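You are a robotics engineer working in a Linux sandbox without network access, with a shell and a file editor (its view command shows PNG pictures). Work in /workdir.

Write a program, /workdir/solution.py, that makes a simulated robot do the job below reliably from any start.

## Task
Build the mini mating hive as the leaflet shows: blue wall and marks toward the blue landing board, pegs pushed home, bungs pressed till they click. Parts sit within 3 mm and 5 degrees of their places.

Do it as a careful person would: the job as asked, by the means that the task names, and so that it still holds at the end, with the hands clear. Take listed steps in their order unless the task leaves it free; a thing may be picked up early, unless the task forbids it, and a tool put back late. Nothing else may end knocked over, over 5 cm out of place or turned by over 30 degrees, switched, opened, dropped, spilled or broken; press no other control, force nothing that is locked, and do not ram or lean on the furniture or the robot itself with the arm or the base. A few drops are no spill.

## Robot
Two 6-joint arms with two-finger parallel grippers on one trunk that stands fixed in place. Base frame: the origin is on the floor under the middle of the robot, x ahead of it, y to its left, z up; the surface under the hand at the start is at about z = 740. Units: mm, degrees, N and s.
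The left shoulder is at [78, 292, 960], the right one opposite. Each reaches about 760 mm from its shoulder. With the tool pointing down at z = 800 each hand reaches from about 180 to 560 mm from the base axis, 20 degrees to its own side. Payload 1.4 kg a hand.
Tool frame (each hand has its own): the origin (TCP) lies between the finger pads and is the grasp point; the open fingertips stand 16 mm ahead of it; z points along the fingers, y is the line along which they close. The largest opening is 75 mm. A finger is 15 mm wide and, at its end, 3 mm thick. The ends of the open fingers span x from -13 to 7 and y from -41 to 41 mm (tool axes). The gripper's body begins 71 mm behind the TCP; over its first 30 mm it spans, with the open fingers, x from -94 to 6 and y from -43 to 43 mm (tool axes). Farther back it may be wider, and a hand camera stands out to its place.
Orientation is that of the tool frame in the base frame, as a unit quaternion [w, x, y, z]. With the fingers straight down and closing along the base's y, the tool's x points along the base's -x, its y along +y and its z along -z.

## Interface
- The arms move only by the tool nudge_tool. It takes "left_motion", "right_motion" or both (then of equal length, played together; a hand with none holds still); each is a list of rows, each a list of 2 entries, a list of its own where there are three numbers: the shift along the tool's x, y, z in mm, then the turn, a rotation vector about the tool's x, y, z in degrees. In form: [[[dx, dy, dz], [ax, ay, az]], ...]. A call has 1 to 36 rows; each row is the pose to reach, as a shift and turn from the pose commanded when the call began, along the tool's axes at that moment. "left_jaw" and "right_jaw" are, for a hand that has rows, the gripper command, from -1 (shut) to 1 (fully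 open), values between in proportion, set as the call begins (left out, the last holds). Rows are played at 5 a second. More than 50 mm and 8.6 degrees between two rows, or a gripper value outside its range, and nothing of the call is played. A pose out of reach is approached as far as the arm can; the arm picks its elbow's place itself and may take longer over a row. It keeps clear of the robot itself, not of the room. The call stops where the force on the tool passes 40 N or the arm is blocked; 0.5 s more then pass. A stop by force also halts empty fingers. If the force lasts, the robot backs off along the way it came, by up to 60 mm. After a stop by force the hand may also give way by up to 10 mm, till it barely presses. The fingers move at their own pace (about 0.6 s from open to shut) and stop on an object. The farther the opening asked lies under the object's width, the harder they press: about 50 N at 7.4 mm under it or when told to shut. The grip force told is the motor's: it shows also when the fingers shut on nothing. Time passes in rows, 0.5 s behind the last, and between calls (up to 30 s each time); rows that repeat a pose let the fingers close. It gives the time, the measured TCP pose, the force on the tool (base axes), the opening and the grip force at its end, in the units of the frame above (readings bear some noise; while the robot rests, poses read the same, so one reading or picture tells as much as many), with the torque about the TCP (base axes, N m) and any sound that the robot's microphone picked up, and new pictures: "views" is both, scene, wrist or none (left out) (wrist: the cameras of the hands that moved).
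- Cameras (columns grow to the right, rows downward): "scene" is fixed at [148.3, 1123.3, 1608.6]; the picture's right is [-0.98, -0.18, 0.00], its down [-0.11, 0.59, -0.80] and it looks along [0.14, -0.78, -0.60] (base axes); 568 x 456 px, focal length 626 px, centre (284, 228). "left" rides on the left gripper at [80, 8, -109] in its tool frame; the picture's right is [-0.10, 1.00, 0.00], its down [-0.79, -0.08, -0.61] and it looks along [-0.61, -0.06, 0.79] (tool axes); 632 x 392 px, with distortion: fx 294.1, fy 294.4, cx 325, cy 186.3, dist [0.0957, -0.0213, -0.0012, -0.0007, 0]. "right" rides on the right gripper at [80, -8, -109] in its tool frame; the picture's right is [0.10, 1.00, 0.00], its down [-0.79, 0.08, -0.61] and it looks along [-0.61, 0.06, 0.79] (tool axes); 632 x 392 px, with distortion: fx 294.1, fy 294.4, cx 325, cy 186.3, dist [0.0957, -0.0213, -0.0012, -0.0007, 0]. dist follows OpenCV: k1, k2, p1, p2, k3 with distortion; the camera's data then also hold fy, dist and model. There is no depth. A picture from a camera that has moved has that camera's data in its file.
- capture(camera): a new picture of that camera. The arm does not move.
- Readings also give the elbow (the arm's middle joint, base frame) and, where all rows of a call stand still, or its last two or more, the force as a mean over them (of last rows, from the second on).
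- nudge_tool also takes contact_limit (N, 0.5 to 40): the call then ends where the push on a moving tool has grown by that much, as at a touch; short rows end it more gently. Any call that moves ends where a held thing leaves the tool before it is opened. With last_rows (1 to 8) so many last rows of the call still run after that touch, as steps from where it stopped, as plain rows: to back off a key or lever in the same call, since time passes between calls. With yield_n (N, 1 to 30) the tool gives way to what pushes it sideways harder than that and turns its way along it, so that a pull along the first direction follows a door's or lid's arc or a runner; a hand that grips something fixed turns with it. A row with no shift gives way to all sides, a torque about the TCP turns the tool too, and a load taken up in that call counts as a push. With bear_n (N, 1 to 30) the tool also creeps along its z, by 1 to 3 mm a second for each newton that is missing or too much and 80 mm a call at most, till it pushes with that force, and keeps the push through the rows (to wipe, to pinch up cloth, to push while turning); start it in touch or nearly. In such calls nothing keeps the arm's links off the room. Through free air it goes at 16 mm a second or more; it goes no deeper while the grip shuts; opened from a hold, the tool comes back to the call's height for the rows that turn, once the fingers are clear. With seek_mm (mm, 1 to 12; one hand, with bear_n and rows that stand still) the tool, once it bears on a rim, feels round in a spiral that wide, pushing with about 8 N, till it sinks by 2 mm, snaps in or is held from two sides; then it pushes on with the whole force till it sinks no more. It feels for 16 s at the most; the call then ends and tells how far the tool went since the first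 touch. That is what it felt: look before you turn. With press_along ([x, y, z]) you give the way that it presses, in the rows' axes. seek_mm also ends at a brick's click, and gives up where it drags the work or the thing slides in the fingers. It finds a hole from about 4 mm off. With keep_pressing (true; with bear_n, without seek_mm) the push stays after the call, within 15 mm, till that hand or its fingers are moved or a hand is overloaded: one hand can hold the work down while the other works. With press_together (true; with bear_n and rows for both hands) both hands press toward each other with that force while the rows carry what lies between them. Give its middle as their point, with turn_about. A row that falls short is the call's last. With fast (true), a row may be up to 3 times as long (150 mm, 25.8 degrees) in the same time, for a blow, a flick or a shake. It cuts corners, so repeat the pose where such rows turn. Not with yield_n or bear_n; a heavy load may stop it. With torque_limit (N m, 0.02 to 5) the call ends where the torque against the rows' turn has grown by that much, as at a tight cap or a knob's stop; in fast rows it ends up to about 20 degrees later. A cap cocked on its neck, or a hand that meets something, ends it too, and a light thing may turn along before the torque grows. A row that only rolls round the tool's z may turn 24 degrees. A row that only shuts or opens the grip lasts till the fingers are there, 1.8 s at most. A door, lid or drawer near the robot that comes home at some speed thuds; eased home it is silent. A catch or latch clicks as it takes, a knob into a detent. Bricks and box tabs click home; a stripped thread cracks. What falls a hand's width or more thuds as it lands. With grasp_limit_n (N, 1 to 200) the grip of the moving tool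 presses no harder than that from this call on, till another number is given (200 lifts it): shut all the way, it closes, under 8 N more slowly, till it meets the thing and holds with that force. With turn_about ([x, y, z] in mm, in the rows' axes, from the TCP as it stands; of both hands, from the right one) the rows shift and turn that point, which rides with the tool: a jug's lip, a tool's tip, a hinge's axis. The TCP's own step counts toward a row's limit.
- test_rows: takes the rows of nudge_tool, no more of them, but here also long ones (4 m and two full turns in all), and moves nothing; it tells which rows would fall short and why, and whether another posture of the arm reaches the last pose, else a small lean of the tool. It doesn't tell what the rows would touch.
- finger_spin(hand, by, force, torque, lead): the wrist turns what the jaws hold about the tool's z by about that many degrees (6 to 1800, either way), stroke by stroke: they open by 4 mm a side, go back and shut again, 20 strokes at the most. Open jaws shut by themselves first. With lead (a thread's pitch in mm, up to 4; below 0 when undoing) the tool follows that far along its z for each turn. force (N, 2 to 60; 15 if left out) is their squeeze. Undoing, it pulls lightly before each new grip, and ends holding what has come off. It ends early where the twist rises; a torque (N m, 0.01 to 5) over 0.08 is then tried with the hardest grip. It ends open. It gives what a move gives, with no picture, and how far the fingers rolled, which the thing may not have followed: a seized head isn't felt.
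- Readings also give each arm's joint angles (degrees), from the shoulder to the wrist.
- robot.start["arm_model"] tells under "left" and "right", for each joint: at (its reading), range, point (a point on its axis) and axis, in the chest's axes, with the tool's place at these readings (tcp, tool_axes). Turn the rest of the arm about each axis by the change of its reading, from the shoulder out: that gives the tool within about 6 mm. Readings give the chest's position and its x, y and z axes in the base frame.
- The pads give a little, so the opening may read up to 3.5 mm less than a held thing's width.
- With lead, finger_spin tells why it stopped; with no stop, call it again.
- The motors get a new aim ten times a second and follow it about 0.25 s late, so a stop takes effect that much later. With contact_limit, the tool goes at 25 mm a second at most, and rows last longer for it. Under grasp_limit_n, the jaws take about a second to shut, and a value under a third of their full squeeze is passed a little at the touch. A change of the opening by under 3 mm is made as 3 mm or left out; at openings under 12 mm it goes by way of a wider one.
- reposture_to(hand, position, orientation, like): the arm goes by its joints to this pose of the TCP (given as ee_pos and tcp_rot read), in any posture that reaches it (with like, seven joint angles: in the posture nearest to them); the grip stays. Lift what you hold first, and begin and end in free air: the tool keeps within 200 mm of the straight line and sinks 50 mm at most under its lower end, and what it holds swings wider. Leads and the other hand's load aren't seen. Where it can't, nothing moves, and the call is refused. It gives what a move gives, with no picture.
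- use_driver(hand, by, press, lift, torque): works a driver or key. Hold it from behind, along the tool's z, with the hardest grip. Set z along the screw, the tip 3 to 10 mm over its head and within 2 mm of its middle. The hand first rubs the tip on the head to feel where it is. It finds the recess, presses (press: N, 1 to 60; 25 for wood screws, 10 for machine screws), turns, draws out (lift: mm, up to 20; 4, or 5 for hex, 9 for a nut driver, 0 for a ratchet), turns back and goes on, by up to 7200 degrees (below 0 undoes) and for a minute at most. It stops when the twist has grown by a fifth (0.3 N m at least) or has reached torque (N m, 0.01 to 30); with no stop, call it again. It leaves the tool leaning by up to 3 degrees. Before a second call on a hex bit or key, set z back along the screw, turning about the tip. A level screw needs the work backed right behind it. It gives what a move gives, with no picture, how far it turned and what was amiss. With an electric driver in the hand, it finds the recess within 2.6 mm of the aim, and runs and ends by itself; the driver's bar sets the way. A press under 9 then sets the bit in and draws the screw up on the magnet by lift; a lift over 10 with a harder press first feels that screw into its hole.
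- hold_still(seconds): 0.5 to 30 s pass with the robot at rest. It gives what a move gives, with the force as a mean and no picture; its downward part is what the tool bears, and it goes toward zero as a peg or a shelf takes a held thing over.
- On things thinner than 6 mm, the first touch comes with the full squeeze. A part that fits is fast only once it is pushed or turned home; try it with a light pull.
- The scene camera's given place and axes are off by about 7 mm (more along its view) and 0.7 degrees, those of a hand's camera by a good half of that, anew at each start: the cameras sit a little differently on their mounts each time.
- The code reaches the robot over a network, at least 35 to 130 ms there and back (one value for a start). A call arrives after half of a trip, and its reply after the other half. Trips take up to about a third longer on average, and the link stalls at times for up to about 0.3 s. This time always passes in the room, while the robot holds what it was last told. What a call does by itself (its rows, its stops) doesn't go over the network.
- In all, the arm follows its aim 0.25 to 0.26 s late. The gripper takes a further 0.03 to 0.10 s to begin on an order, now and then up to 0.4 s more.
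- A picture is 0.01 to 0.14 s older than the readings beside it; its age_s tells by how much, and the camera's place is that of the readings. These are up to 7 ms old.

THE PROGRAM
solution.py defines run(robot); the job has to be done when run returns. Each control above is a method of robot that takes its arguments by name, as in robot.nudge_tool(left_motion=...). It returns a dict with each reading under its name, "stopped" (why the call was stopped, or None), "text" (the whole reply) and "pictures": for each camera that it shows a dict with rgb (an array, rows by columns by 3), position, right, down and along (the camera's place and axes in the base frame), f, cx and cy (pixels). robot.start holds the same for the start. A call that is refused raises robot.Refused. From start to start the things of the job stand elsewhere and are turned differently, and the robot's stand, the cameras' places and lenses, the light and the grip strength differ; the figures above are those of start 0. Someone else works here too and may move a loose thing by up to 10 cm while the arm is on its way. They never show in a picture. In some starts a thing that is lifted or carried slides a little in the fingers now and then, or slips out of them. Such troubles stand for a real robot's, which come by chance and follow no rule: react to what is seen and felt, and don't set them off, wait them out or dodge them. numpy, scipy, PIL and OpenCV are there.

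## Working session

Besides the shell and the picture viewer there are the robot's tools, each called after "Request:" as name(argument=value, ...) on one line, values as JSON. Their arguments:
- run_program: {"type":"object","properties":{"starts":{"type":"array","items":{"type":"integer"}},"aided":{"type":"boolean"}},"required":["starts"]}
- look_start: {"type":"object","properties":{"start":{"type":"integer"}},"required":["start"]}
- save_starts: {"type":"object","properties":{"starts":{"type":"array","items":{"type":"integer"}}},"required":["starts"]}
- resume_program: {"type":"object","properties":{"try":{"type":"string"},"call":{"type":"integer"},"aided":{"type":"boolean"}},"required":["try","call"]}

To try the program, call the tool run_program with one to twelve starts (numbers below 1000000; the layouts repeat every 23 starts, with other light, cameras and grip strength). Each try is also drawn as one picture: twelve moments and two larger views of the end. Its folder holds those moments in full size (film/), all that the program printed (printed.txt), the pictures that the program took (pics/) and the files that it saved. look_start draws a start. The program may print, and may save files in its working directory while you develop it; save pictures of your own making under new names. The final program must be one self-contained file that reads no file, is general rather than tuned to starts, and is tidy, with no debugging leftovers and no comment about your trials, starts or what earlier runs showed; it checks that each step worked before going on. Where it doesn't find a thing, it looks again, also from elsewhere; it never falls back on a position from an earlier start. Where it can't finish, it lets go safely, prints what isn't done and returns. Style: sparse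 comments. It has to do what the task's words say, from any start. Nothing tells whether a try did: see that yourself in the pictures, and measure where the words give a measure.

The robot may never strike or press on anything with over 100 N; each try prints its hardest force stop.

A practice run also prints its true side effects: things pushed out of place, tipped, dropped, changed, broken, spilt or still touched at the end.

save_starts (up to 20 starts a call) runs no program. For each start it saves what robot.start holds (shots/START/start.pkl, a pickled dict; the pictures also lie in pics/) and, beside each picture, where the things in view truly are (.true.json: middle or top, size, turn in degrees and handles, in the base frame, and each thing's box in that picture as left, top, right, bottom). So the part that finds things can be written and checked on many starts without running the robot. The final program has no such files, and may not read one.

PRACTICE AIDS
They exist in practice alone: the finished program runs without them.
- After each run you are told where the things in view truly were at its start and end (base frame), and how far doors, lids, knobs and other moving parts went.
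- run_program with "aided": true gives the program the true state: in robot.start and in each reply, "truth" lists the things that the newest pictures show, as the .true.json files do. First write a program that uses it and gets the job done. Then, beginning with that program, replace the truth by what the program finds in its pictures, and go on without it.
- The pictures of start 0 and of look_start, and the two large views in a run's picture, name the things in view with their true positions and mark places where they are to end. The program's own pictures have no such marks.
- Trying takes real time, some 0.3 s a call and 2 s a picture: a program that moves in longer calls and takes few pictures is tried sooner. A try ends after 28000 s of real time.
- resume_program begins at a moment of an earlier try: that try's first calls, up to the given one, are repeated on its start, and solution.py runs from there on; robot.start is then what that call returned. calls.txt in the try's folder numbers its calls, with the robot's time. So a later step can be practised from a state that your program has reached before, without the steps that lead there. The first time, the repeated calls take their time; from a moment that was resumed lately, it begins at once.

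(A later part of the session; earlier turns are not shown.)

```bash
cd /workdir; cat src/k_fit.py; cat src/i_site.py
```

```text
# ---------------------------------------------------------------- fitting a held part

PRELOAD = 2.2


class Fitting:
    """Leads a held part to a seat on a base. A place is an offset from the seat in the base's axes; a dip lowers the +x and +y sides."""

    def __init__(self, site, hand, base, seat):
        self.site, self.hand, self.part, self.base, self.seat, self.eyes = site, hand, hand.load, base, seat, [hand]
        corners = self.part.shape.vertices
        heights = apply(seat.pose, corners)[:, 2]
        self.foot = corners[heights < heights.min() + 4.5]
        self.middle = (self.foot.min(0) + self.foot.max(0)) / 2

    def goal(self, place=np.zeros(3), dip=(0, 0)):
        pivot = pose(apply(self.seat.pose, self.middle))
        return self.base.T @ pose(place + self.site.host_offset(self.seat)) @ pivot @ pose(R=rot([-dip[1], dip[0], 0])) @ inv(pivot) @ self.seat.pose

    def tool(self, *where):
        return self.goal(*where) @ inv(self.part.local)

    def places(self, points, T=None):
        return (apply(self.part.T if T is None else T, points) - apply(self.goal(), points)) @ self.base.T[:3, :3]

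    def level(self):
        return self.places(self.foot)[:, 2].max()

    def contact(self):
        """The lowest point of the foot, in the tool's frame."""
        return apply(self.part.local, np.average(self.foot, 0, np.exp(-self.foot @ self.part.T[2, :3])))

    def report(self, word):  #dev
        say("   " + word, round(self.level(), 1), self.places(self.middle).round(1), rotvec(self.base.T[:3, :3].T @ self.part.T[:3, :3] @ self.seat.pose[:3, :3].T).round(1), "F", self.hand.reply[self.hand.name + "_wrist_force"], "floor", self.site.floor.T[:2, 3].round(1))  #dev

    def come_down(self, place, dip, points, beyond):
        """Lines the part up just above a place. Gives the postures in which the shoulder alone takes it there and beyond."""
        hand = self.hand
        place = place - self.places(self.foot, self.goal(dip=dip))[:, 2].min() * UP
        hand.glide(self.tool(place + STANDOFF * UP, dip), free=self.level() > max(self.seat.gates, default=0) + 9 and place[2] >= max(self.seat.gates, default=0))
        for _ in range(3):
            self.site.check_load(hand, self.eyes)
            self.report("line")  #dev
            before = hand.link
            step = hand.aim(apply(self.part.local, points), apply(self.goal(place, dip), points), self.base.T[:3, :3].T,
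                            np.r_[self.seat.slack, 1.5], hand.angles_for(self.tool(place, dip)), beyond)
            if abs(hand.link - before).max() < .15:
                break
        return hand.link + np.outer([.3, .65, 1, 1], step)

    def land(self, place, dip, points):
        self.hand.drive(self.come_down(place, dip, points, 5))
        for _ in range(3):
            self.report("land")  #dev
            if self.places(self.foot)[:, 2].min() < place[2] + .6:
                break
            self.hand.bear(self.contact(), -PRELOAD * UP)

    def sweep(self, way, end, caught=-np.inf):
        """Slides the landed part along a way until it is at the end, is held up or has dropped in."""
        pull, direction = .6, self.base.T[:3, :3] @ way
        for _ in range(8):
            before = self.places(self.middle) @ way
            if before > end or self.level() < caught or pull > 2.2:
                break
            self.hand.bear(self.contact(), pull * direction - PRELOAD * UP, 3 * direction)
            self.report(f"sweep {way[:2]} {pull:.1f}")  #dev
            pull += .5 * (self.places(self.middle) @ way < before + 1.2)

    def sweep_signs(self):
        """The ways to sweep along and across the hive, easiest first: the wrist should lift the part rather than dig it in."""
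        hand, seat, mouth = self.hand, self.seat, max(self.seat.gates, default=0) * UP
        q = hand.angles_for(self.tool(mouth))
        easy = [hand.rises(q, apply(self.part.local, self.middle), way) for way in self.base.T[:3, :2].T] if np.isfinite(q).all() else 1
        options = np.array(list(itertools.product((1, -1), repeat=2)))
        tools = np.array([[self.tool(mouth + lift * UP, signs * seat.dip) for lift in (0, 15)] for signs in options])
        costs = strain(hand.angles_for(tools)).max(1) + (options != easy) @ np.where(seat.shy, .4, .001)
        best = options[costs.argmin()]
        return best, -best if costs[(options == -best).all(1)][0] < np.inf else best

    def enter(self, gate):
        """Passes a gate: straight, or by landing short of the opening and sliding across it."""
        hand, seat, choices = self.hand, self.seat, self.sweep_signs()
        points, tilt = self.foot if gate == seat.gates[0] else self.part.shape.vertices, np.array([0, seat.tilt * (gate > 50)])
        deep = max(gate - 7, -2) - np.ptp(self.places(self.foot, self.goal(dip=tilt))[:, 2]) / 2
        for attempt in range(6):
            shy = np.array(seat.shy) if any(seat.shy) else 2.5 * (np.argsort(np.argsort(seat.slack)) == attempt % 3 - 1)
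            signs = choices[attempt // 3]
            if shy.any():
                self.land(np.r_[-signs * shy, gate], signs * seat.dip + tilt, points)
                for axis in np.flatnonzero(shy):
                    self.sweep(signs[axis] * np.eye(3)[axis], 2, gate - 3)
                hand.glide(self.tool(np.r_[1.5 * signs * (shy > 0), deep], tilt), free=False)
            else:
                arc = self.come_down(gate * UP, tilt, points, 1.5)
                hand.drive(np.vstack([arc, hand.line(arc[-1], self.tool(deep * UP, tilt))]))
            self.report(f"ENTER {self.part.name} {gate} try {attempt} {'ok' if self.level() < gate - 2.5 else 'no'}")  #dev
            if self.level() < gate - 2.5:
                return
            hand.glide(pose(3 * UP) @ hand.T, free=False)
        raise Trouble(f"the {self.part.name} does not go in")

    def follow_wall(self):
        """Sets a slide's lower edge against its wall, which then leads it into the guides."""
        hand, (gate,), outward = self.hand, self.seat.gates, unit(np.multiply(self.seat.hover, [1, 1, 0]))
        for _ in range(4):
            for _ in range(3):
                hand.glide(self.tool((gate + 8) * UP - 2.5 * outward, 1.5 * outward[:2]), free=False)
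                self.site.check_load(hand, self.eyes)
                self.report("wall")  #dev
                place = self.places(self.middle)
                if place @ outward < .3 and abs(place[1]) < 2:
                    break
            hand.glide(self.tool((gate - 12) * UP - 2 * outward, 1.5 * outward[:2]), free=False)
            self.site.check_load(hand, self.eyes)
            inside = self.level() < gate - 4 and self.places(self.middle) @ outward < 3
            self.report(f"ENTER {self.part.name} {'ok' if inside else 'no'}")  #dev
            if inside:
                return
            hand.glide(pose((gate + 8 - self.level()) * UP) @ hand.T, free=False)
        raise Trouble(f"the {self.part.name} does not go in")

    def lower(self, stop):
        hand, point = self.hand, apply(self.part.local, self.middle)
        for depth in (1.5, 5)[:1 + bool(self.seat.gates)]:
            if self.level() > stop + 1:
                hand.glide(self.tool((stop - depth) * UP), free=False)
                self.report("lowered")  #dev
        if self.seat.name == "bung":
            return hand.click_home(point)
        for force in (4, 8):
            if self.seat.gates and self.level() > stop + 1.5:
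                hand.bear(point, -force * UP)
                self.report(f"pressed {force}")  #dev
        if self.seat.gates and self.level() > stop + 3.5:
            raise Trouble(f"the {self.part.name} is stuck")

    def slide_in(self):
        """Lands a peg's tip just before its hole and slides it in as far as it goes easily."""
        inward, (gate,) = -self.seat.way, self.seat.gates
        try:
            for _ in range(4):
                self.land(-(gate + 2) * inward, 2 * inward, self.foot)
                self.sweep(inward, 4 - gate)
                for short in (11, 4):
                    if self.places(self.middle) @ inward > 2 - gate:
                        self.hand.glide(self.tool(-short * inward - UP), free=False)
                        self.report("slid")  #dev
                self.report(f"ENTER peg {'ok' if self.places(self.middle) @ inward > 9 - gate else 'no'}")  #dev
                if self.places(self.middle) @ inward > 9 - gate:
                    return
                self.hand.glide(self.tool(-(gate + 3) * inward + .5 * UP), free=False)
        except Trouble:
            self.hand.glide(self.tool(-(gate + 3) * inward + .5 * UP), free=False)
            raise
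        raise Trouble("the peg does not go in")

    def run(self, stop=0.):
        site, hand, part, base, seat = self.site, self.hand, self.part, self.base, self.seat
        hover = pose(hover_shift(part.shape, base.T, seat, site.obstacles(part))) @ self.goal(dip=self.sweep_signs()[0] * seat.dip + [0, seat.tilt])
        site.travel(hand, hover @ inv(part.local))
        say("   q", hand.name, hand.link.round())  #dev
        part.shake(2)
        if seat.gates:
            base.shake(2)
            first, halfway, last = (self.goal(height * seat.way, (0, seat.tilt * height / seat.gates[0])) for height in (seat.gates[0] + 3, seat.gates[0] / 2, stop))
            self.eyes = site.post_watcher(hand, part, np.array([first, hover, halfway, last]))
        site.check_load(hand, self.eyes)
        if not seat.way[2]:
            self.slide_in()
        elif "slide" in seat.name:
            self.follow_wall()
        else:
            for gate in seat.gates:
                self.enter(gate)
        if seat.way[2]:
            self.lower(stop)
        left_at = self.goal() if seat.way[2] else part.T
        hand.carry(None)
        part.reset(left_at, [1.2, 1.2, 1 + stop / 4, 1, 1, 1.5], base if seat.gates else None)
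        site.release(hand, hand.width)
        base.shake(bool(seat.gates))
        if not site.confirm(part, self.eyes) > 0:
            raise Mislaid(part)

# ---------------------------------------------------------------- the table: moving over it and looking at it

def facing(yaw=0, pitch=0, roll=0):
    """A tool orientation: straight down, then raised by pitch toward the heading yaw and rolled about its own axis."""
    return rz(yaw) @ ry(-pitch) @ DOWN @ rz(roll)


# x, y, heading and pitch of the left hand; the right hand takes the mirror images
OVERVIEW = np.array([(380, 120, 0, 0), (460, 120, 90, 0), (260, -60, 30, 0), (370, -30, -25, 18), (260, 240, 30, 0), (260, 360, -30, 0),
                     (420, 480, -60, 0), (460, 480, -90, 0), (460, 360, -60, 0), (500, 240, -120, 0)])
LOOKOUTS = np.array([pose(R=facing(yaw, pitch, roll)) @ backed(distance) for yaw in range(-150, 151, 25) for distance in (85, 130, 185, 250)
                     for pitch, roll in [(0, 0), *itertools.product((25, 50, 70), (-45, 0, 45))]])
PARKED = np.array([-57., 10, 82, 72, 90, 0])


class Site:
    def __init__(self, robot):
        self.robot, self.world = robot, World()
        self.hands = [Hand(self.world, name, robot) for name in ("left", "right")]
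        self.room, self.leaflet, self.floor, self.wall_rack, self.frame_rack, self.small_rack = (Body(self.world, *entry, loose=False) for entry in (
            ("room", room_shape(rect(-800, 2400, -2400, 2400))), ("leaflet", leaflet_shape()), ("floor", floor_shape()),
            ("wall rack", rack_shape(85, 12.5, WALL_PITCH, 5, (38, 52, 4, 10, 43))), ("frame rack", rack_shape(60, 19, FRAME_PITCH, 4, (40, 52, 9, 15, 34))),
            ("small rack", small_rack_shape())))
        self.parts = [Body(self.world, name, shape) for name, shape, count in (
            ("blue wall", end_wall_shape(BLUE), 1), ("green wall", end_wall_shape(GREEN), 1), ("partition", partition_shape(), 1),
            ("long wall", long_wall_shape(), 2), ("frame", frame_shape(), 4), ("lid", lid_shape(), 1), ("cover", cover_shape(), 1),
            ("cup", cup_shape(), 1), ("ladder", ladder_shape(), 1), ("screen", screen_shape(), 1), ("yellow slide", slide_shape(YELLOW), 1),
            ("white slide", slide_shape(WHITE), 1), ("bung", bung_shape(), 2), ("peg", peg_shape(), 2)) for _ in range(count)]
        self.small_parts = self.named("yellow slide", "white slide", "bung", "peg")
        self.bases = [self.floor, self.wall_rack, self.frame_rack, self.small_rack]
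        self.fitted, self.certainty, self.outline, self.samples = self.bases + self.parts, {self.floor: 1}, None, {}
        self.room.reset(np.eye(4), np.zeros(6))

    def named(self, *names):
        return [part for part in self.parts if part.name in names]

    def other(self, hand):
        return self.hands[hand is self.hands[0]]

    def obstacles(self, *without):
        return joined([placed(b.T, b.shape.blocks) for b in self.world.bodies if b.known and b not in without and b.parent not in self.hands])

    def travel(self, hand, T, opening=None, corridor=()):
        """Takes a hand to a pose. An empty other hand makes way if it blocks the path, or the corridor to be used next."""
        other, goal = self.other(hand), hand.angles_for(T)
        if not np.isfinite(goal).all():
            raise NoWay("a pose is out of reach")
        widest = max(hand.opening, opening or 0)
        crowded = clearance(hand.boxes(np.array([goal, *corridor]), widest), other.boxes(other.q)).min() < 20
        for make_way in (crowded, True):
            if make_way and not other.load:
                self.park(other)
            if self.move(hand, goal, opening):
                return
        raise NoWay(f"no free way for the {hand.name} arm")

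    def move(self, hand, goal, opening=None):
        other, widest = self.other(hand), max(hand.opening, opening or 0)
        obstacles = joined([self.obstacles(), other.boxes(other.q)])
        path = find_path(hand.side, hand.q, goal, lambda q: clearance(hand.boxes(q, widest), obstacles))
        if path is not None:
            hand.follow(path, opening)
        return path is not None

    def park(self, hand):
        if abs(hand.q - PARKED).max() > 4 and not self.move(hand, PARKED):
            raise NoWay(f"the {hand.name} arm cannot make way")

    def photograph(self, *hands):
        reply = self.robot.nudge_tool(views="wrist", **{hand.name + "_motion": [[[0, 0, 0], [0, 0, 0]]] for hand in hands})
        hands[0].take_in(reply)
        return [View(reply["pictures"][hand.name], hand, [h.posture for h in self.hands]) for hand in hands]

    def study(self, views):
        """Refines all that is known. Gives for each body the share of edges found on it and on what it holds, NaN if it did not show."""
        found, shown = collections.Counter(), collections.Counter()
        for view in views:
            self.world.recall(view)
            for body, (share, count) in self.world.observe(view.arm, view, self.fitted).items():
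                for whole in (body, body.parent):
                    found[whole] += share * count
                    shown[whole] += count
        self.world.recall()
        say("   see", "".join(v.arm.name[0] for v in views), " ".join(f"{short(b)}:{found[b] / shown[b] * 100:.0f}/{shown[b]}" for b in self.fitted if shown[b] >= 8))  #dev
        return {body: found[body] / shown[body] if shown[body] >= (12 if body.loose else 50) else np.nan for body in self.fitted}

    def look(self, hands, *suspects):
        """A suspect that fits the new pictures badly may have moved, and is tried again with more freedom."""
        views = self.photograph(*hands)
        shares = self.study(views)
        for body in suspects:
            if shares[body] < .62:
                before = self.world.snapshot()
                body.shake(5)
                again = self.study(views)
                if again[body] > max(shares[body] + .08, body.least):
                    say("   shifted", body.name, untwist(inv(before[0][1][self.world.bodies.index(body)]) @ body.local).round(1))  #dev
                    shares = again
                else:
                    self.world.restore(before)
        return shares

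    def lookout(self, hands, scenery, seen_from, avoid=(), nearest=0):
        """The hand and its pose that show most of the first of these (shape, pose) from a new side, keeping off some boxes."""
        centre, best = apply(scenery[0][1], scenery[0][0].centre), (0, None, None)
        obstacles, Ts = joined([self.obstacles(), *avoid]), pose(centre) @ LOOKOUTS[norm(LOOKOUTS[:, :3, 3], axis=1) > nearest]
        for hand in hands:
            q, eyes, view = hand.angles_for(Ts), Ts @ hand.mount(), self.samples[hand]
            toward = eyes[:, :3, 3] - centre
            distance = norm(toward, axis=1)
            novelty = cdist(toward / distance[:, None], [unit(point - centre) for point in seen_from] + [-UP]).min(1).clip(0, 1)
            merit = np.nan_to_num(novelty / (2 + strain(q)) / (900 + norm((q - hand.q) * MM_PER_DEGREE, axis=1)))
            usable = np.flatnonzero(merit)
            usable = usable[clearance(hand.boxes(q[usable]), obstacles) > 25]
            for k in usable[np.argsort(-(merit / distance * rng.uniform(.6, 1, len(merit)))[usable])[:12]]:
                eye = inv(eyes[k])
                items = [(shape, eye @ T) for shape, T in scenery + [(hand.shape, Ts[k])] if shape is scenery[0][0] or view.may_show(shape, eye @ T)]
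                best = max(best, (merit[k] * (len(view.edges(items, [0], eye[:3, 2], 6.)[0]) + 1), hand, Ts[k]), key=lambda entry: entry[0])
        return best[1:]

    def scenery(self, *without):
        return [(b.shape, b.T) for b in self.world.bodies if b.known and b not in without]

    def look_round(self, body, *distances):
        """Pictures from several sides of where something was last known to be, from at least these distances."""
        views, holders = [], [hand for hand in self.hands if hand.load]
        places = [hand.camera()[:3, 3] for hand in holders]
        for nearest in distances:
            hand, T = self.lookout([h for h in self.hands if not h.load], [(body.shape, body.T)] + self.scenery(body) + [(h.shape, h.T) for h in holders],
                                   places, [h.boxes(h.q) for h in holders], nearest)
            if hand:
                places.append((T @ hand.mount())[:3, 3])
                with contextlib.suppress(NoWay):
                    self.travel(hand, T)
                    views += self.photograph(hand)
        return views

    def look_over(self, scatter=0):
        """Pictures of the whole table; with scatter, from new places."""
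        views = []
        for hand in [h for h in self.hands if not h.load]:
            for x, y, yaw, pitch in OVERVIEW + scatter * rng.uniform(-1, 1, OVERVIEW.shape) * [1, 1, 1, 0]:
                T = pose([x, y * hand.side, 965], facing(yaw * hand.side, pitch))
                q = hand.angles_for(T[None])
                if (q < Q_MAX).all() and clearance(hand.boxes(q), self.obstacles())[0] > 15:
                    with contextlib.suppress(NoWay):
                        self.park(self.other(hand))
                        self.travel(hand, T)
                        views += self.photograph(hand)
        return views

    def calibrate(self, view):
        """Ties a hand's camera to the floor of the hive, if the view shows it."""
        world, floor, before = self.world, self.floor, self.world.snapshot()
        found = Finder(world, [view], [floor]).search([(floor.shape, np.eye(4))], np.array([150, -300, 755.]), (800, 500, 755),
                                                      ON_TABLE @ pose(R=rz(-90)), 8., turn=60)
        for _, T in distinct(found, floor.shape, 3):
            if not floor.known:
                floor.reset(T, LYING * [99, 99, 0, 0, 0, 30])
            world.constrain(adjoint(inv(floor.T)) @ (floor.jacobian() - view.arm.jacobian(True)), untwist(inv(floor.T) @ T), [7, 7, 40, 9, 9, 3])
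            if world.observe(view.arm, view, [floor]).get(floor, [0])[0] > .7:
                return True
            world.restore(before)
        return False

    def search(self, body, views, rests=(), around=None, **hints):
        """Looks for a body in these views, all over the table or around a point."""
        built = any(part.parent is self.floor for part in self.parts)
        low = np.r_[np.maximum(self.outline.min(0) - 30, (100, -650)), TABLE_Z + 1]
        high = np.r_[np.minimum(self.outline.max(0), (860, 720)), TABLE_Z + (175 if built or body.shape.radius > 70 else 105)]
        if around is not None:
            low[:2], high[:2] = around[:2] - 115 - body.shape.radius, around[:2] + 115 + body.shape.radius
            high[2] = max(high[2], around[2] + body.shape.radius)
        self.certainty[body] = locate(self.world, body, views, low, high, rests, **hints)
        self.world.recall()
        say("  search", body.name, round(self.certainty[body], 2), around is not None, body.T[:3, 3].round(), rotvec(body.T[:3, :3]).round())  #dev
        return self.certainty[body] > LIKELY

    def survey(self):
        for hand in self.hands:
            self.samples[hand] = View(self.robot.start["pictures"][hand.name])
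            self.world.find_fingers(hand, self.samples[hand])
        views = []
        for scatter in (0, 25, 40):
            views += self.look_over(scatter)
            if all(any(self.calibrate(view) for view in self.floor_views(views) if view.arm is hand) for hand in self.hands) and self.find_racks(views):
                return self.take_stock(views)
        raise Trouble("the floor of the hive and the racks were not all found")

    def floor_views(self, views):
        return best_views(self.world, self.floor.T[:3, 3] if self.floor.known else [440, 80, TABLE_Z], views)

    def find_racks(self, views):
        self.study(self.floor_views(views)[:8])
        self.outline = Finder(self.world, views).table_outline()
        self.room.shape = room_shape(self.outline)
        return all(self.search(rack, views, [ON_TABLE], contents=[(part, pose([0, pitch * k, 10])) for k, part in enumerate(self.named(*names))])
                   for rack, pitch, names in ((self.wall_rack, WALL_PITCH, ("blue wall", "green wall", "partition", "long wall")), (self.frame_rack, FRAME_PITCH, ("frame",))))

    def take_stock(self, views):
        world = self.world
        for part in self.named("lid", "cover"):
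            self.search(part, views, [ON_TABLE])
        self.study(views)
        found = Finder(world, views).search([(self.leaflet.shape, np.eye(4))], np.array([self.floor.T[0, 3] + 60, -650, 725]), np.array([1000, 720, 830]),
                                            ON_TABLE @ pose(R=rz(-90) @ rx(-33)), 8., turn=25)
        world.restore(winner(trials(world, [(self.leaflet, np.eye(4))], distinct(found, self.leaflet.shape, 4), views, LYING * 3)).state)
        for body in self.named("cup", "ladder", "screen") + [self.small_rack]:
            self.search(body, views, [ON_TABLE])
        for slide, y in zip(self.named("yellow slide", "white slide"), (-20, 26)):
            self.search(slide, views, [rest for rest, _ in slide.shape.rests[:4]], likely=[self.small_rack.T @ pose([0, y, 10], rz(a)) for a in HALF_TURN])
        for part in self.named("bung", "peg"):
            self.search(part, views)
        for part in self.parts:
            if self.certainty.setdefault(part, 1) < .55:
                self.search(part, views, [ON_TABLE] if part.shape.radius > 55 else [], likely=[part.T])
        self.study(views)

    def find(self, body):
        """Looks for something again: close to where it was, then all over the table."""
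        say(" find", body.name)  #dev
        body.shake(3)
        views = self.look_round(body, 180, 180, 0, 0)
        for everywhere in (False, True):
            if everywhere:
                views += self.look_over(25)
            shares = self.study(views)
            for base in self.bases:
                if base is not body and shares[base] < base.least - .1:
                    self.relocate(base, views, everywhere)
            if self.relocate(body, views, everywhere):
                return
        raise Trouble(f"the {body.name} was not found")

    def relocate(self, body, views, everywhere):
        """Finds a body with all that it holds. One that has not moved after all shows faintly, and is trusted on fewer edges."""
        last, parent, before = body.T, body.parent, self.world.snapshot()
        rests = [pose(last[2, 3] * UP, last[:3, :3])] + [rest for rest, _ in body.shape.rests[:3]] if body.loose else [ON_TABLE]
        if not self.search(body, views, rests, None if everywhere else apply(last, body.shape.centre), likely=[last],
                           contents=[(part, part.local) for part in self.parts if part.parent is body]):
            self.world.restore(before)
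            return False
        say("  moved by", np.round(difference(body.shape, last, body.T), 1))  #dev
        if max(difference(body.shape, last, body.T)) < 3:
            body.attach(parent)
            body.least = FAINT
        return True
```

```bash
cd /workdir; cat src/l_job.py src/t14.py; cat cpl.py dry.py
```

```text
# ---------------------------------------------------------------- the job

class Builder(Site):
    def __init__(self, robot):
        super().__init__(robot)
        self.unfilled, self.seated = list(SEATS), {}

    def holder(self, part):
        return next((hand for hand in self.hands if hand.load is part), None)

    def confirm(self, part, eyes):
        share = self.look(eyes, *[base for base in self.bases if base is part.parent], part)[part]
        if share < part.least:
            raise Mislaid(part)
        return share

    def roomy_opening(self, hand, T, width):
        """How wide the fingers can open round something, at a pose and on the way from it."""
        other, Ts = self.other(hand), np.array([T @ backed(distance) for distance in (0, 15, 30, HOVER)] * 2)
        obstacles = joined([self.obstacles(), other.boxes(other.q)])
        for play in (22, 17, 13):
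            if clearance(hand_boxes(Ts, np.repeat([width + play, width + 1.7 * play], 4)), obstacles).min() > .3:
                return min(width + play, 75)
        return width + FINGER_PLAY

    def reach(self, hand, aim, opening, part, eyes):
        """Brings the fingers to a part; aim gives the tool's pose as the part is now thought to lie."""
        def miss(distance):
            return untwist(inv(aim() @ backed(distance)) @ hand.T)

        self.travel(hand, aim() @ backed(HOVER), opening, hand.angles_for(np.array([aim(), pose(60 * UP) @ aim()])))
        (self.floor if part.parent is self.floor else part).shake(1)
        self.confirm(part, eyes)
        for attempt in range(3):
            hand.glide(aim() @ backed(31), free=not attempt)
            part.shake(.3 + attempt)
            self.confirm(part, eyes)
            for _ in range(2):
                if norm(miss(31)[:2]) > 2.2:
                    hand.glide(aim() @ backed(31))
            for _ in range(3):
                hand.glide(aim())
                off = miss(0)
                say("   at grasp", off.round(1), opening)  #dev
                if norm(off[:3]) < 1.7 and norm(off[3:]) < 1.5 or off[2] < -5:
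                    break
            if norm(off[:3]) < 3.5:
                return
        hand.glide(aim() @ backed(HOVER), free=False)
        raise Mislaid(part)

    def grasp(self, hand, part, grasp):
        """Closes a hand on a part that lies somewhere or is held by the other hand."""
        def aim():
            return part.T @ grasp.pose @ leaning(grasp.lean)

        giver = self.holder(part)
        self.reach(hand, aim, self.roomy_opening(hand, aim(), grasp.width + abs(grasp.lean) / 4), part, [hand, giver] if giver else [hand])
        hand.set_jaw(0, grasp_limit_n=7 if grasp.lean else 200)
        say("   width", hand.opening, grasp.width, hand.reply[hand.name + "_gripper_force"])  #dev
        if hand.empty or not -4.5 < hand.opening - grasp.width < 3.5 + abs(grasp.lean) / 3:
            self.release(hand, max(grasp.width, hand.opening))
            raise Mislaid(part)
        if giver:
            giver.carry(None)
        hand.carry(part, grasp.width)
        in_tool = untwist(inv(aim()) @ hand.T) * [1, 0, 1, 0, 1, 0]
        part.reset(hand.T @ inv(grasp.pose @ twist(in_tool)), [.8, .3, .8, .8, 1.2, .6], hand, hand.T)
        if giver:
            self.release(giver, giver.width)

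    def release(self, hand, width):
        hand.relax()
        hand.set_jaw(self.roomy_opening(hand, hand.T, width), grasp_limit_n=200)
        hand.glide(hand.T @ backed(HOVER))

    def pick(self, hand, part, grasp):
        out, rack = way_out(part.shape, part.T, UP, self.obstacles(part)), part.parent
        self.grasp(hand, part, grasp)
        hand.glide(pose(out) @ hand.T, free=False)
        if grasp.lean:
            hand.set_jaw(0, grasp_limit_n=200)
            say("   width", hand.opening)  #dev
        if rack:
            rack.shake(1.5)
        part.loosen(SLIP * 2 + [0, 0, 0, abs(grasp.lean) / 8, 0, 0], hand.T)
        self.check_load(hand, [hand])

    def check_load(self, hand, eyes):
        """Looks how the part sits in the fingers, and whether the hive is still in its place."""
        part = hand.load
        part.shake(.5)
        shares = self.look(eyes, self.floor, part)
        say("   in hand", untwist(part.local).round(1))  #dev
        if hand.empty:
            raise Mislaid(part)
        if shares[self.floor] < self.floor.least - .1:
            raise Mislaid(self.floor)
        if shares[part] < part.least:
            self.review_load(hand)

    def review_load(self, hand):
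        """Looks from the side for a part that has shifted in the fingers."""
        part, last = hand.load, hand.load.T
        views = self.photograph(hand) + self.look_round(part, 0, 0)
        slips = [hand.T @ pose([0, 0, z], ry(a)) @ part.local for a in range(-40, 41, 8) for z in (0, 7)]
        before = self.world.snapshot()
        found = self.search(part, views, around=apply(last, part.shape.centre), likely=slips)
        if found and clearance(placed(part.T[None], part.shape.blocks), hand_boxes(hand.T, hand.opening))[0] < 3:
            part.attach(hand)
            part.least = FAINT if max(difference(part.shape, last, part.T)) < 3 else LIKELY
            say("  slipped by", np.round(difference(part.shape, last, part.T), 1))  #dev
        else:
            self.world.restore(before)
            part.shake(3)
        self.certainty[part] = 1

    def post_watcher(self, hand, part, poses):
        """Takes the other hand to where it sees the part at the first of these poses and is clear of all of them."""
        other, tools = self.other(hand), poses @ inv(part.local)
        q = hand.angles_for(np.concatenate([tools, tools @ backed(HOVER)]))
        boxes = hand.boxes(np.vstack([q[np.isfinite(q).all(1)], hand.q]))
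        scenery = [(part.shape, poses[0]), (hand.shape, tools[0])] + self.scenery(part)
        _, T = self.lookout([other], scenery, [(tools[0] @ hand.mount())[:3, 3]], [(boxes[0].reshape(-1, 4, 4), boxes[1].reshape(-1, 3))])
        if T is None:
            self.park(other)
            return [hand]
        self.travel(other, T)
        return [other, hand]

    def seat_frame(self, seat):
        return self.floor.T @ pose(self.host_offset(seat)) @ seat.pose

    def best_hand(self, part, seat, poses, width):
        """The hand, and which of these tool poses at a seat it takes most easily."""
        costs = np.array([hold_costs(hand, self.seat_frame(seat)[None], poses, np.full(len(poses), width), lifting(0), self.obstacles(part))[0] + 3 * poses[:, 2, 2]
                          for hand in self.hands])
        if not np.isfinite(costs.min()):
            raise Trouble(f"the {part.name} cannot be reached")
        return self.hands[costs.min(1).argmin()], poses[costs.min(0).argmin()]

    def pinch_home(self, peg, seat):
        """Pushes a peg home by squeezing its head toward the tongue that it goes through."""
        width = 5 - apply(inv(self.seat_frame(seat)) @ peg.T, peg.shape.vertices)[:, 0].min()
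        poses = np.array([pose([5 - width / 2, 0, 7.3 + 6 * abs(np.sin(tilt * RAD))], rz(turn) @ ry(tilt) @ DOWN) @ backed(16)
                          for turn in (90, -90) for tilt in range(-45, 46, 15)])
        hand, chosen = self.best_hand(peg, seat, poses, width)
        self.reach(hand, lambda: self.seat_frame(seat) @ chosen, width + 13, peg, [hand])
        hand.set_jaw(0, grasp_limit_n=200)
        hand.set_jaw(0)
        span = hand.opening
        say("   pinched", round(width, 1), span)  #dev
        peg.reset(self.seat_frame(seat) @ pose([min(20 - span, 0), 0, 0]), [1, 1, 1, 1, 1, 1.5], self.floor)
        self.release(hand, span)
        self.confirm(peg, [hand])
        if not 17.5 < span < 21.3:
            raise Trouble("the peg is not home")

    def press_home(self, bung, seat):
        """Presses on a bung with shut fingers."""
        top = apply(inv(self.seat_frame(seat)) @ bung.T, bung.shape.vertices)[:, 2].max()
        poses = np.array([pose((top + 1) * UP, rz(turn) @ ry(tilt) @ DOWN) @ backed(16) for turn in range(0, 360, 30) for tilt in (-15, 0, 15)])
        hand, chosen = self.best_hand(bung, seat, poses, 0)
        self.reach(hand, lambda: self.seat_frame(seat) @ chosen, 0, bung, [hand])
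        hand.click_home([0, 0, 16])
        hand.relax()
        hand.glide(hand.T @ backed(HOVER))
        bung.shake(2)
        self.confirm(bung, [hand])

    def host_offset(self, seat):
        """How far the parts that a seat fits into stand off their own places, at its mouth."""
        mouth = seat.pose[:3, 3] + max(seat.gates, default=0) * seat.way
        shifts = [apply(part.local @ inv(home), mouth) - mouth for part, home in self.seated.items() if part.name in seat.hosts]
        return np.mean(shifts, 0) * [1, 1, 0] if shifts else np.zeros(3)

    def is_at(self, part, seat, allowance=0.):
        """Whether a part is at its seat; with an allowance, whether it has got that close on its way in."""
        off = difference(part.shape, seat.pose, inv(self.floor.T) @ part.T, seat.way, allowance)
        if off[0] < 30: say(" deviation", np.round(off, 1), untwist(inv(self.floor.T @ seat.pose) @ part.T).round(1), allowance)  #dev
        return np.less(off, (4.5, 14) if allowance else (2.5, 4)).all()

    def secure(self, part, seat):
        """Tells whether a part is home. A peg or a bung that is part way in is pushed home first."""
        if part.name == "peg" and self.is_at(part, seat, 17):
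            self.pinch_home(part, seat)
            return True
        if part.name == "bung":
            if not self.clicked() and self.is_at(part, seat, 9):
                self.press_home(part, seat)
                if not self.clicked():
                    raise Trouble("the bung does not click")
            return self.clicked() and self.is_at(part, seat, 3)
        return self.is_at(part, seat)

    def clicked(self):
        return any(hand.clicked for hand in self.hands)

    def advance(self, part, seat, aside=False):
        """Takes a part one stage toward its seat, or out of the way."""
        planner, hand = Planner(self, part, seat, self.unfilled), self.holder(part)
        if not hand:
            move = planner.first_move(aside)
            if not move.kind:
                raise Trouble(f"the {part.name} cannot be grasped")
            hand = move.details
            say(" pick", part.name, hand.name, move.kind, round(move.cost, 1), "lean", move.grasp.lean, "w", move.grasp.width, untwist(move.grasp.pose).round())  #dev
            self.pick(hand, part, move.grasp)
        move = planner.next_move(hand, aside)
        say(" move", part.name, hand.name, move.kind, round(move.cost, 1))  #dev
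        if move.kind == "seat":
            drop, turn = move.details
            Fitting(self, hand, self.floor, seat._replace(pose=seat.pose @ turn)).run(drop)
        elif move.kind == "lay":
            Fitting(self, hand, self.room, Seat("table", move.details)).run()
        elif move.kind == "pass":
            self.travel(hand, move.details[0])
            self.grasp(self.other(hand), part, move.details[1])
        else:
            raise Trouble(f"there is no place for the {part.name}")

    def recover(self, trouble):
        """Lifts what is still held clear, and looks for what has gone astray."""
        say(" TROUBLE", repr(trouble))  #dev
        lost = [trouble.part] if isinstance(trouble, Mislaid) else []
        for hand, part in [(hand, hand.load) for hand in self.hands if hand.load]:
            hand.set_jaw(0, grasp_limit_n=200)
            if hand.empty:
                hand.carry(None)
                falls = np.array([pose(-height * UP) @ part.T for height in range(0, 400, 5)])
                part.reset(falls[np.argmax(clearance(placed(falls, part.shape.blocks), self.obstacles(part)) < 0)], LOOSE)
                self.certainty[part], lost = 0, [body for body in lost if body is not part]
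                say(" DROPPED", part.name)  #dev
            else:
                hand.glide(pose(way_out(part.shape, part.T, UP, self.obstacles(part))) @ hand.T, free=False)
        for body in lost:
            if self.holder(body):
                self.review_load(self.holder(body))
            else:
                self.certainty[body] = 0

    def refresh(self, body):
        if self.certainty[body] < (.78 if body in self.small_parts else .68) and not self.holder(body):
            self.certainty[body] = 0
            self.find(body)
            if self.certainty[body] < .6:
                self.find(body)
            self.certainty[body] = 1

    def persist(self, part, done, stage):
        """Repeats a stage with a part until it is done, getting over what goes wrong on the way."""
        trouble = reason = None
        for _ in range(12):
            try:
                if trouble:
                    self.recover(trouble)
                trouble = None
                self.refresh(self.floor)
                self.refresh(part)
                if not self.holder(part) and done():
                    return
                stage()
            except Trouble as new:
                trouble = reason = new
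        raise Trouble(f"{reason or 'it does not stay in its place'}")

    def lies_on_something(self, part):
        others = [placed(body.T, body.shape.blocks) for body in self.parts + [self.floor] if body is not part and body.known]
        return clearance(placed(part.T[None], part.shape.blocks), joined(others))[0] < 4

    def gets_hemmed_in(self, part, seat):
        planner = Planner(self, part, seat, self.unfilled)
        now, later = (min(planner.pick_costs(hand, part.T, obstacles)[0].min() for hand in self.hands) for obstacles in (planner.obstacles, planner.at_seat))
        return later > now + 3

    def clear_site(self):
        """Moves small parts that lie on the hive's floor or on other parts, or that the walls would put out of reach."""
        for part in self.small_parts[::-1]:
            seat, lay = next(s for s in SEATS if s.name == part.name), part.T
            if self.lies_on_something(part) or self.gets_hemmed_in(part, seat):
                say("aside", part.name)  #dev
                try:
                    self.persist(part, lambda: gap(lay, part.T)[0] > 25 and not self.lies_on_something(part), lambda: self.advance(part, seat, True))
                except Trouble:
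                    if self.holder(part):
                        raise

    def fill(self, seat):
        """Of like parts it takes the nearest one."""
        part = min((part for part in self.named(seat.name) if part not in self.seated), key=lambda part: norm(part.T[:2, 3]))
        for hand in self.hands:
            hand.clicked = False
        self.persist(part, lambda: self.secure(part, seat), lambda: self.advance(part, seat))
        part.attach(self.floor)
        self.seated[part] = nearest_turn(part.shape, seat.pose, part.local)
        self.unfilled.pop(0)

    def stand_clear(self):
        """Lays down what is still held and takes the hands away."""
        for hand in self.hands:
            part = hand.load
            if part:
                with contextlib.suppress(Trouble):
                    seat = next(s for s in self.unfilled if s.name == part.name)
                    self.persist(part, lambda: True, lambda: self.advance(part, seat, True))
        for hand in self.hands * 2:
            with contextlib.suppress(Trouble):
                self.park(hand)

SKIP, CAP = (), 1750
class Cap(Exception): pass
def dev_build(B, failed):
    if len(B.unfilled) == len(SEATS):
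        try: B.clear_site()
        except Trouble as e: say("FAIL clear", e); B.stand_clear()
        checkpoint(B)
    while B.unfilled:
        seat = B.unfilled[0]
        if seat.name in SKIP:
            B.unfilled.pop(0); continue
        try:
            B.fill(seat); say("DONE", seat.name); checkpoint(B)
        except Trouble as e:
            say("FAIL", seat.name, e); failed.append(seat.name)
            if "wall" in seat.name or len(failed) > 2: return
            B.stand_clear()
            if any(h.load for h in B.hands): return
            B.unfilled.pop(0)
    B.stand_clear()
def run(robot):
    B = Builder(Logged(robot)); failed = []
    recover, count = B.recover, collections.Counter()
    def limited(trouble):
        count[len(B.unfilled)] += 1
        if count[len(B.unfilled)] > 5:
            say(" TROUBLE", repr(trouble)); count[len(B.unfilled)] = 0; raise GiveUp
        recover(trouble)
    class GiveUp(Exception): pass
    persist = B.persist
    def persist2(*a):
        try: persist(*a)
        except GiveUp: raise Trouble("gave up")
    B.recover, B.persist = limited, persist2
    try:
        if robot.start["t"] > 5: resume(B)
        else: B.survey(); checkpoint(B)
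        dev_build(B, failed)
    except Exception as e:
        say(traceback.format_exc()); print(repr(e))
    print("seated", len(B.seated), "failed", failed, "cpu", round(time.process_time()))
# cp(run, n): a Dry builder in the state of a checkpoint
exec(open('dry.py').read().split("if __name__")[0])
def cp(run,n):
    B=Dry(Fake(int(run.split('start')[1])%23));load_state(B,pickle.load(open(f'runs/{run}/cp{n}.pk','rb')));DEV.update(file=sys.stdout);return B
import os,sys;os.environ['OPENBLAS_NUM_THREADS']='1'
exec(open('dev3.py').read())
import glob
for f in sorted(glob.glob('src/[i-m]_*.py'))+['src/z_log.py']:exec(compile(open(f).read(),f,'exec'))
NAMES='room leaflet floor wall_rack frame_rack small_rack blue green orange long0 long1 frame0 frame1 frame2 frame3 lid cover cup ladder screen yellow white bung0 bung1 peg0 peg1'.split()
class Fake:
    def __init__(s,st):s.start=start(st)
class Refused(Exception):pass
Fake.Refused=Refused
def nudge(self,rows,opening=None,**k):
    DEV['n']+=1;DEV['t']+=.6+.2*len(rows)
    self.assume(self.q,np.zeros(6),self.opening if opening is None else (opening or self.expect));self.posture=(self.q,self.play,self.opening);self.reply={**self.reply,'stopped':None};self.adrift=False;self.clicked=True
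def send(self,commands,opening=None):
    if not np.isfinite(commands).all():raise Trouble('a pose is out of reach')
    q=self.link;n=np.linalg.cholesky(self.scatter(q))@rng.normal(size=6)*NOISE;z=self.lead(q,np.zeros(6))[0]
    for c in commands:
        z=self.lead(c,np.zeros(6))[0];b=self.lead(c,np.ones(6))[0]-z;q=np.clip(q,c+n-z-b,c+n-z+b)
    p=self.load
    if p is not None and FIT and FIT[0].part is p:
        self.assume(q,np.zeros(6),self.opening);l=FIT[0].level()
        if l<0 and abs(FIT[0].places(FIT[0].middle)[:2]).max()<40:q=self.angles_for(pose(-l*UP)@self.T)
    self.command=commands[-1];self.assume(q,np.zeros(6),self.opening);self.nudge(commands,opening)
NOISE=.7;FIT=[];run0=Fitting.run
def run1(s,*a):
    FIT[:]=[s]
    try:return run0(s,*a)
    finally:FIT[:]=[]
Fitting.run=run1
Hand.nudge=nudge;Hand.send=send
class Dry(Builder):
    def photograph(s,*h):DEV['t']+=.7;DEV['pics']=DEV.get('pics',0)+len(h);return []
    def study(s,v):return collections.defaultdict(lambda:.9)
    def search(s,b,*a,**k):b.known=True;s.certainty[b]=1;return True
    def pinch_home(s,peg,seat):
        for h in s.hands:h.expect=20
        return super().pinch_home(peg,seat)
    def grasp(s,hand,part,g):hand.expect=g.width;return super().grasp(hand,part,g)
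def dry(st):
    _,T,E,outline=pickle.load(open(f'v/det2_{st}.pkl','rb'));B=Dry(Fake(st));DEV.update(file=None,path=f'v/dry{st}.txt',n=0,t=0,pics=0)
    for h,e in zip(B.hands,E):h.errors=e;h.cached=None;B.samples[h]=View(B.robot.start['pictures'][h.name])
    for b,n in zip(B.world.bodies,NAMES):b.reset(T[n],LOOSE);B.certainty[b]=1
    B.outline=outline;B.room.shape=room_shape(B.outline);return B
if __name__=='__main__':
  for st in map(int,sys.argv[1:]):
    B=dry(st);t=time.time()
    try:B.clear_site()
    except Trouble as e:say('FAIL',e)
    for seat in SEATS:
        try:B.fill(seat)
        except Trouble as e:
            say('FAIL',e);p=next(p for p in B.named(seat.name) if p not in B.seated)
            for h in B.hands:h.carry(None)
            p.reset(B.floor.T@seat.pose,LOOSE,B.floor);B.seated[p]=B.unfilled.pop(0).pose
    out=[]
    for l in open(f'v/dry{st}.txt'):
        w=l.split()[2:]
        if w[0]=='aside':out.append('ASIDE')
        if w[0]=='pick':i=w.index('lean');out.append(f"{w[1][:3]}:{w[i-3][0].upper()}{float(w[i-1]):.0f}"+(f"/{w[i+1]}" if w[i+1]!='0' else ''))
        if w[0]=='move' and w[-2]!='seat':out[-1]+='>'+w[-2]
        if w[0]=='TROUBLE':out.append('T('+l.split("('")[-1][4:-3][:28]+')')
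        if w[0]=='FAIL':out.append('**FAIL')
    print(st,f"cpu{time.time()-t:.0f} t{DEV['t']:.0f} pics{DEV['pics']}",' '.join(k+(f'x{n}' if n>1 else '') for k,g in itertools.groupby(out) for n in [len(list(g))]),flush=True)
```

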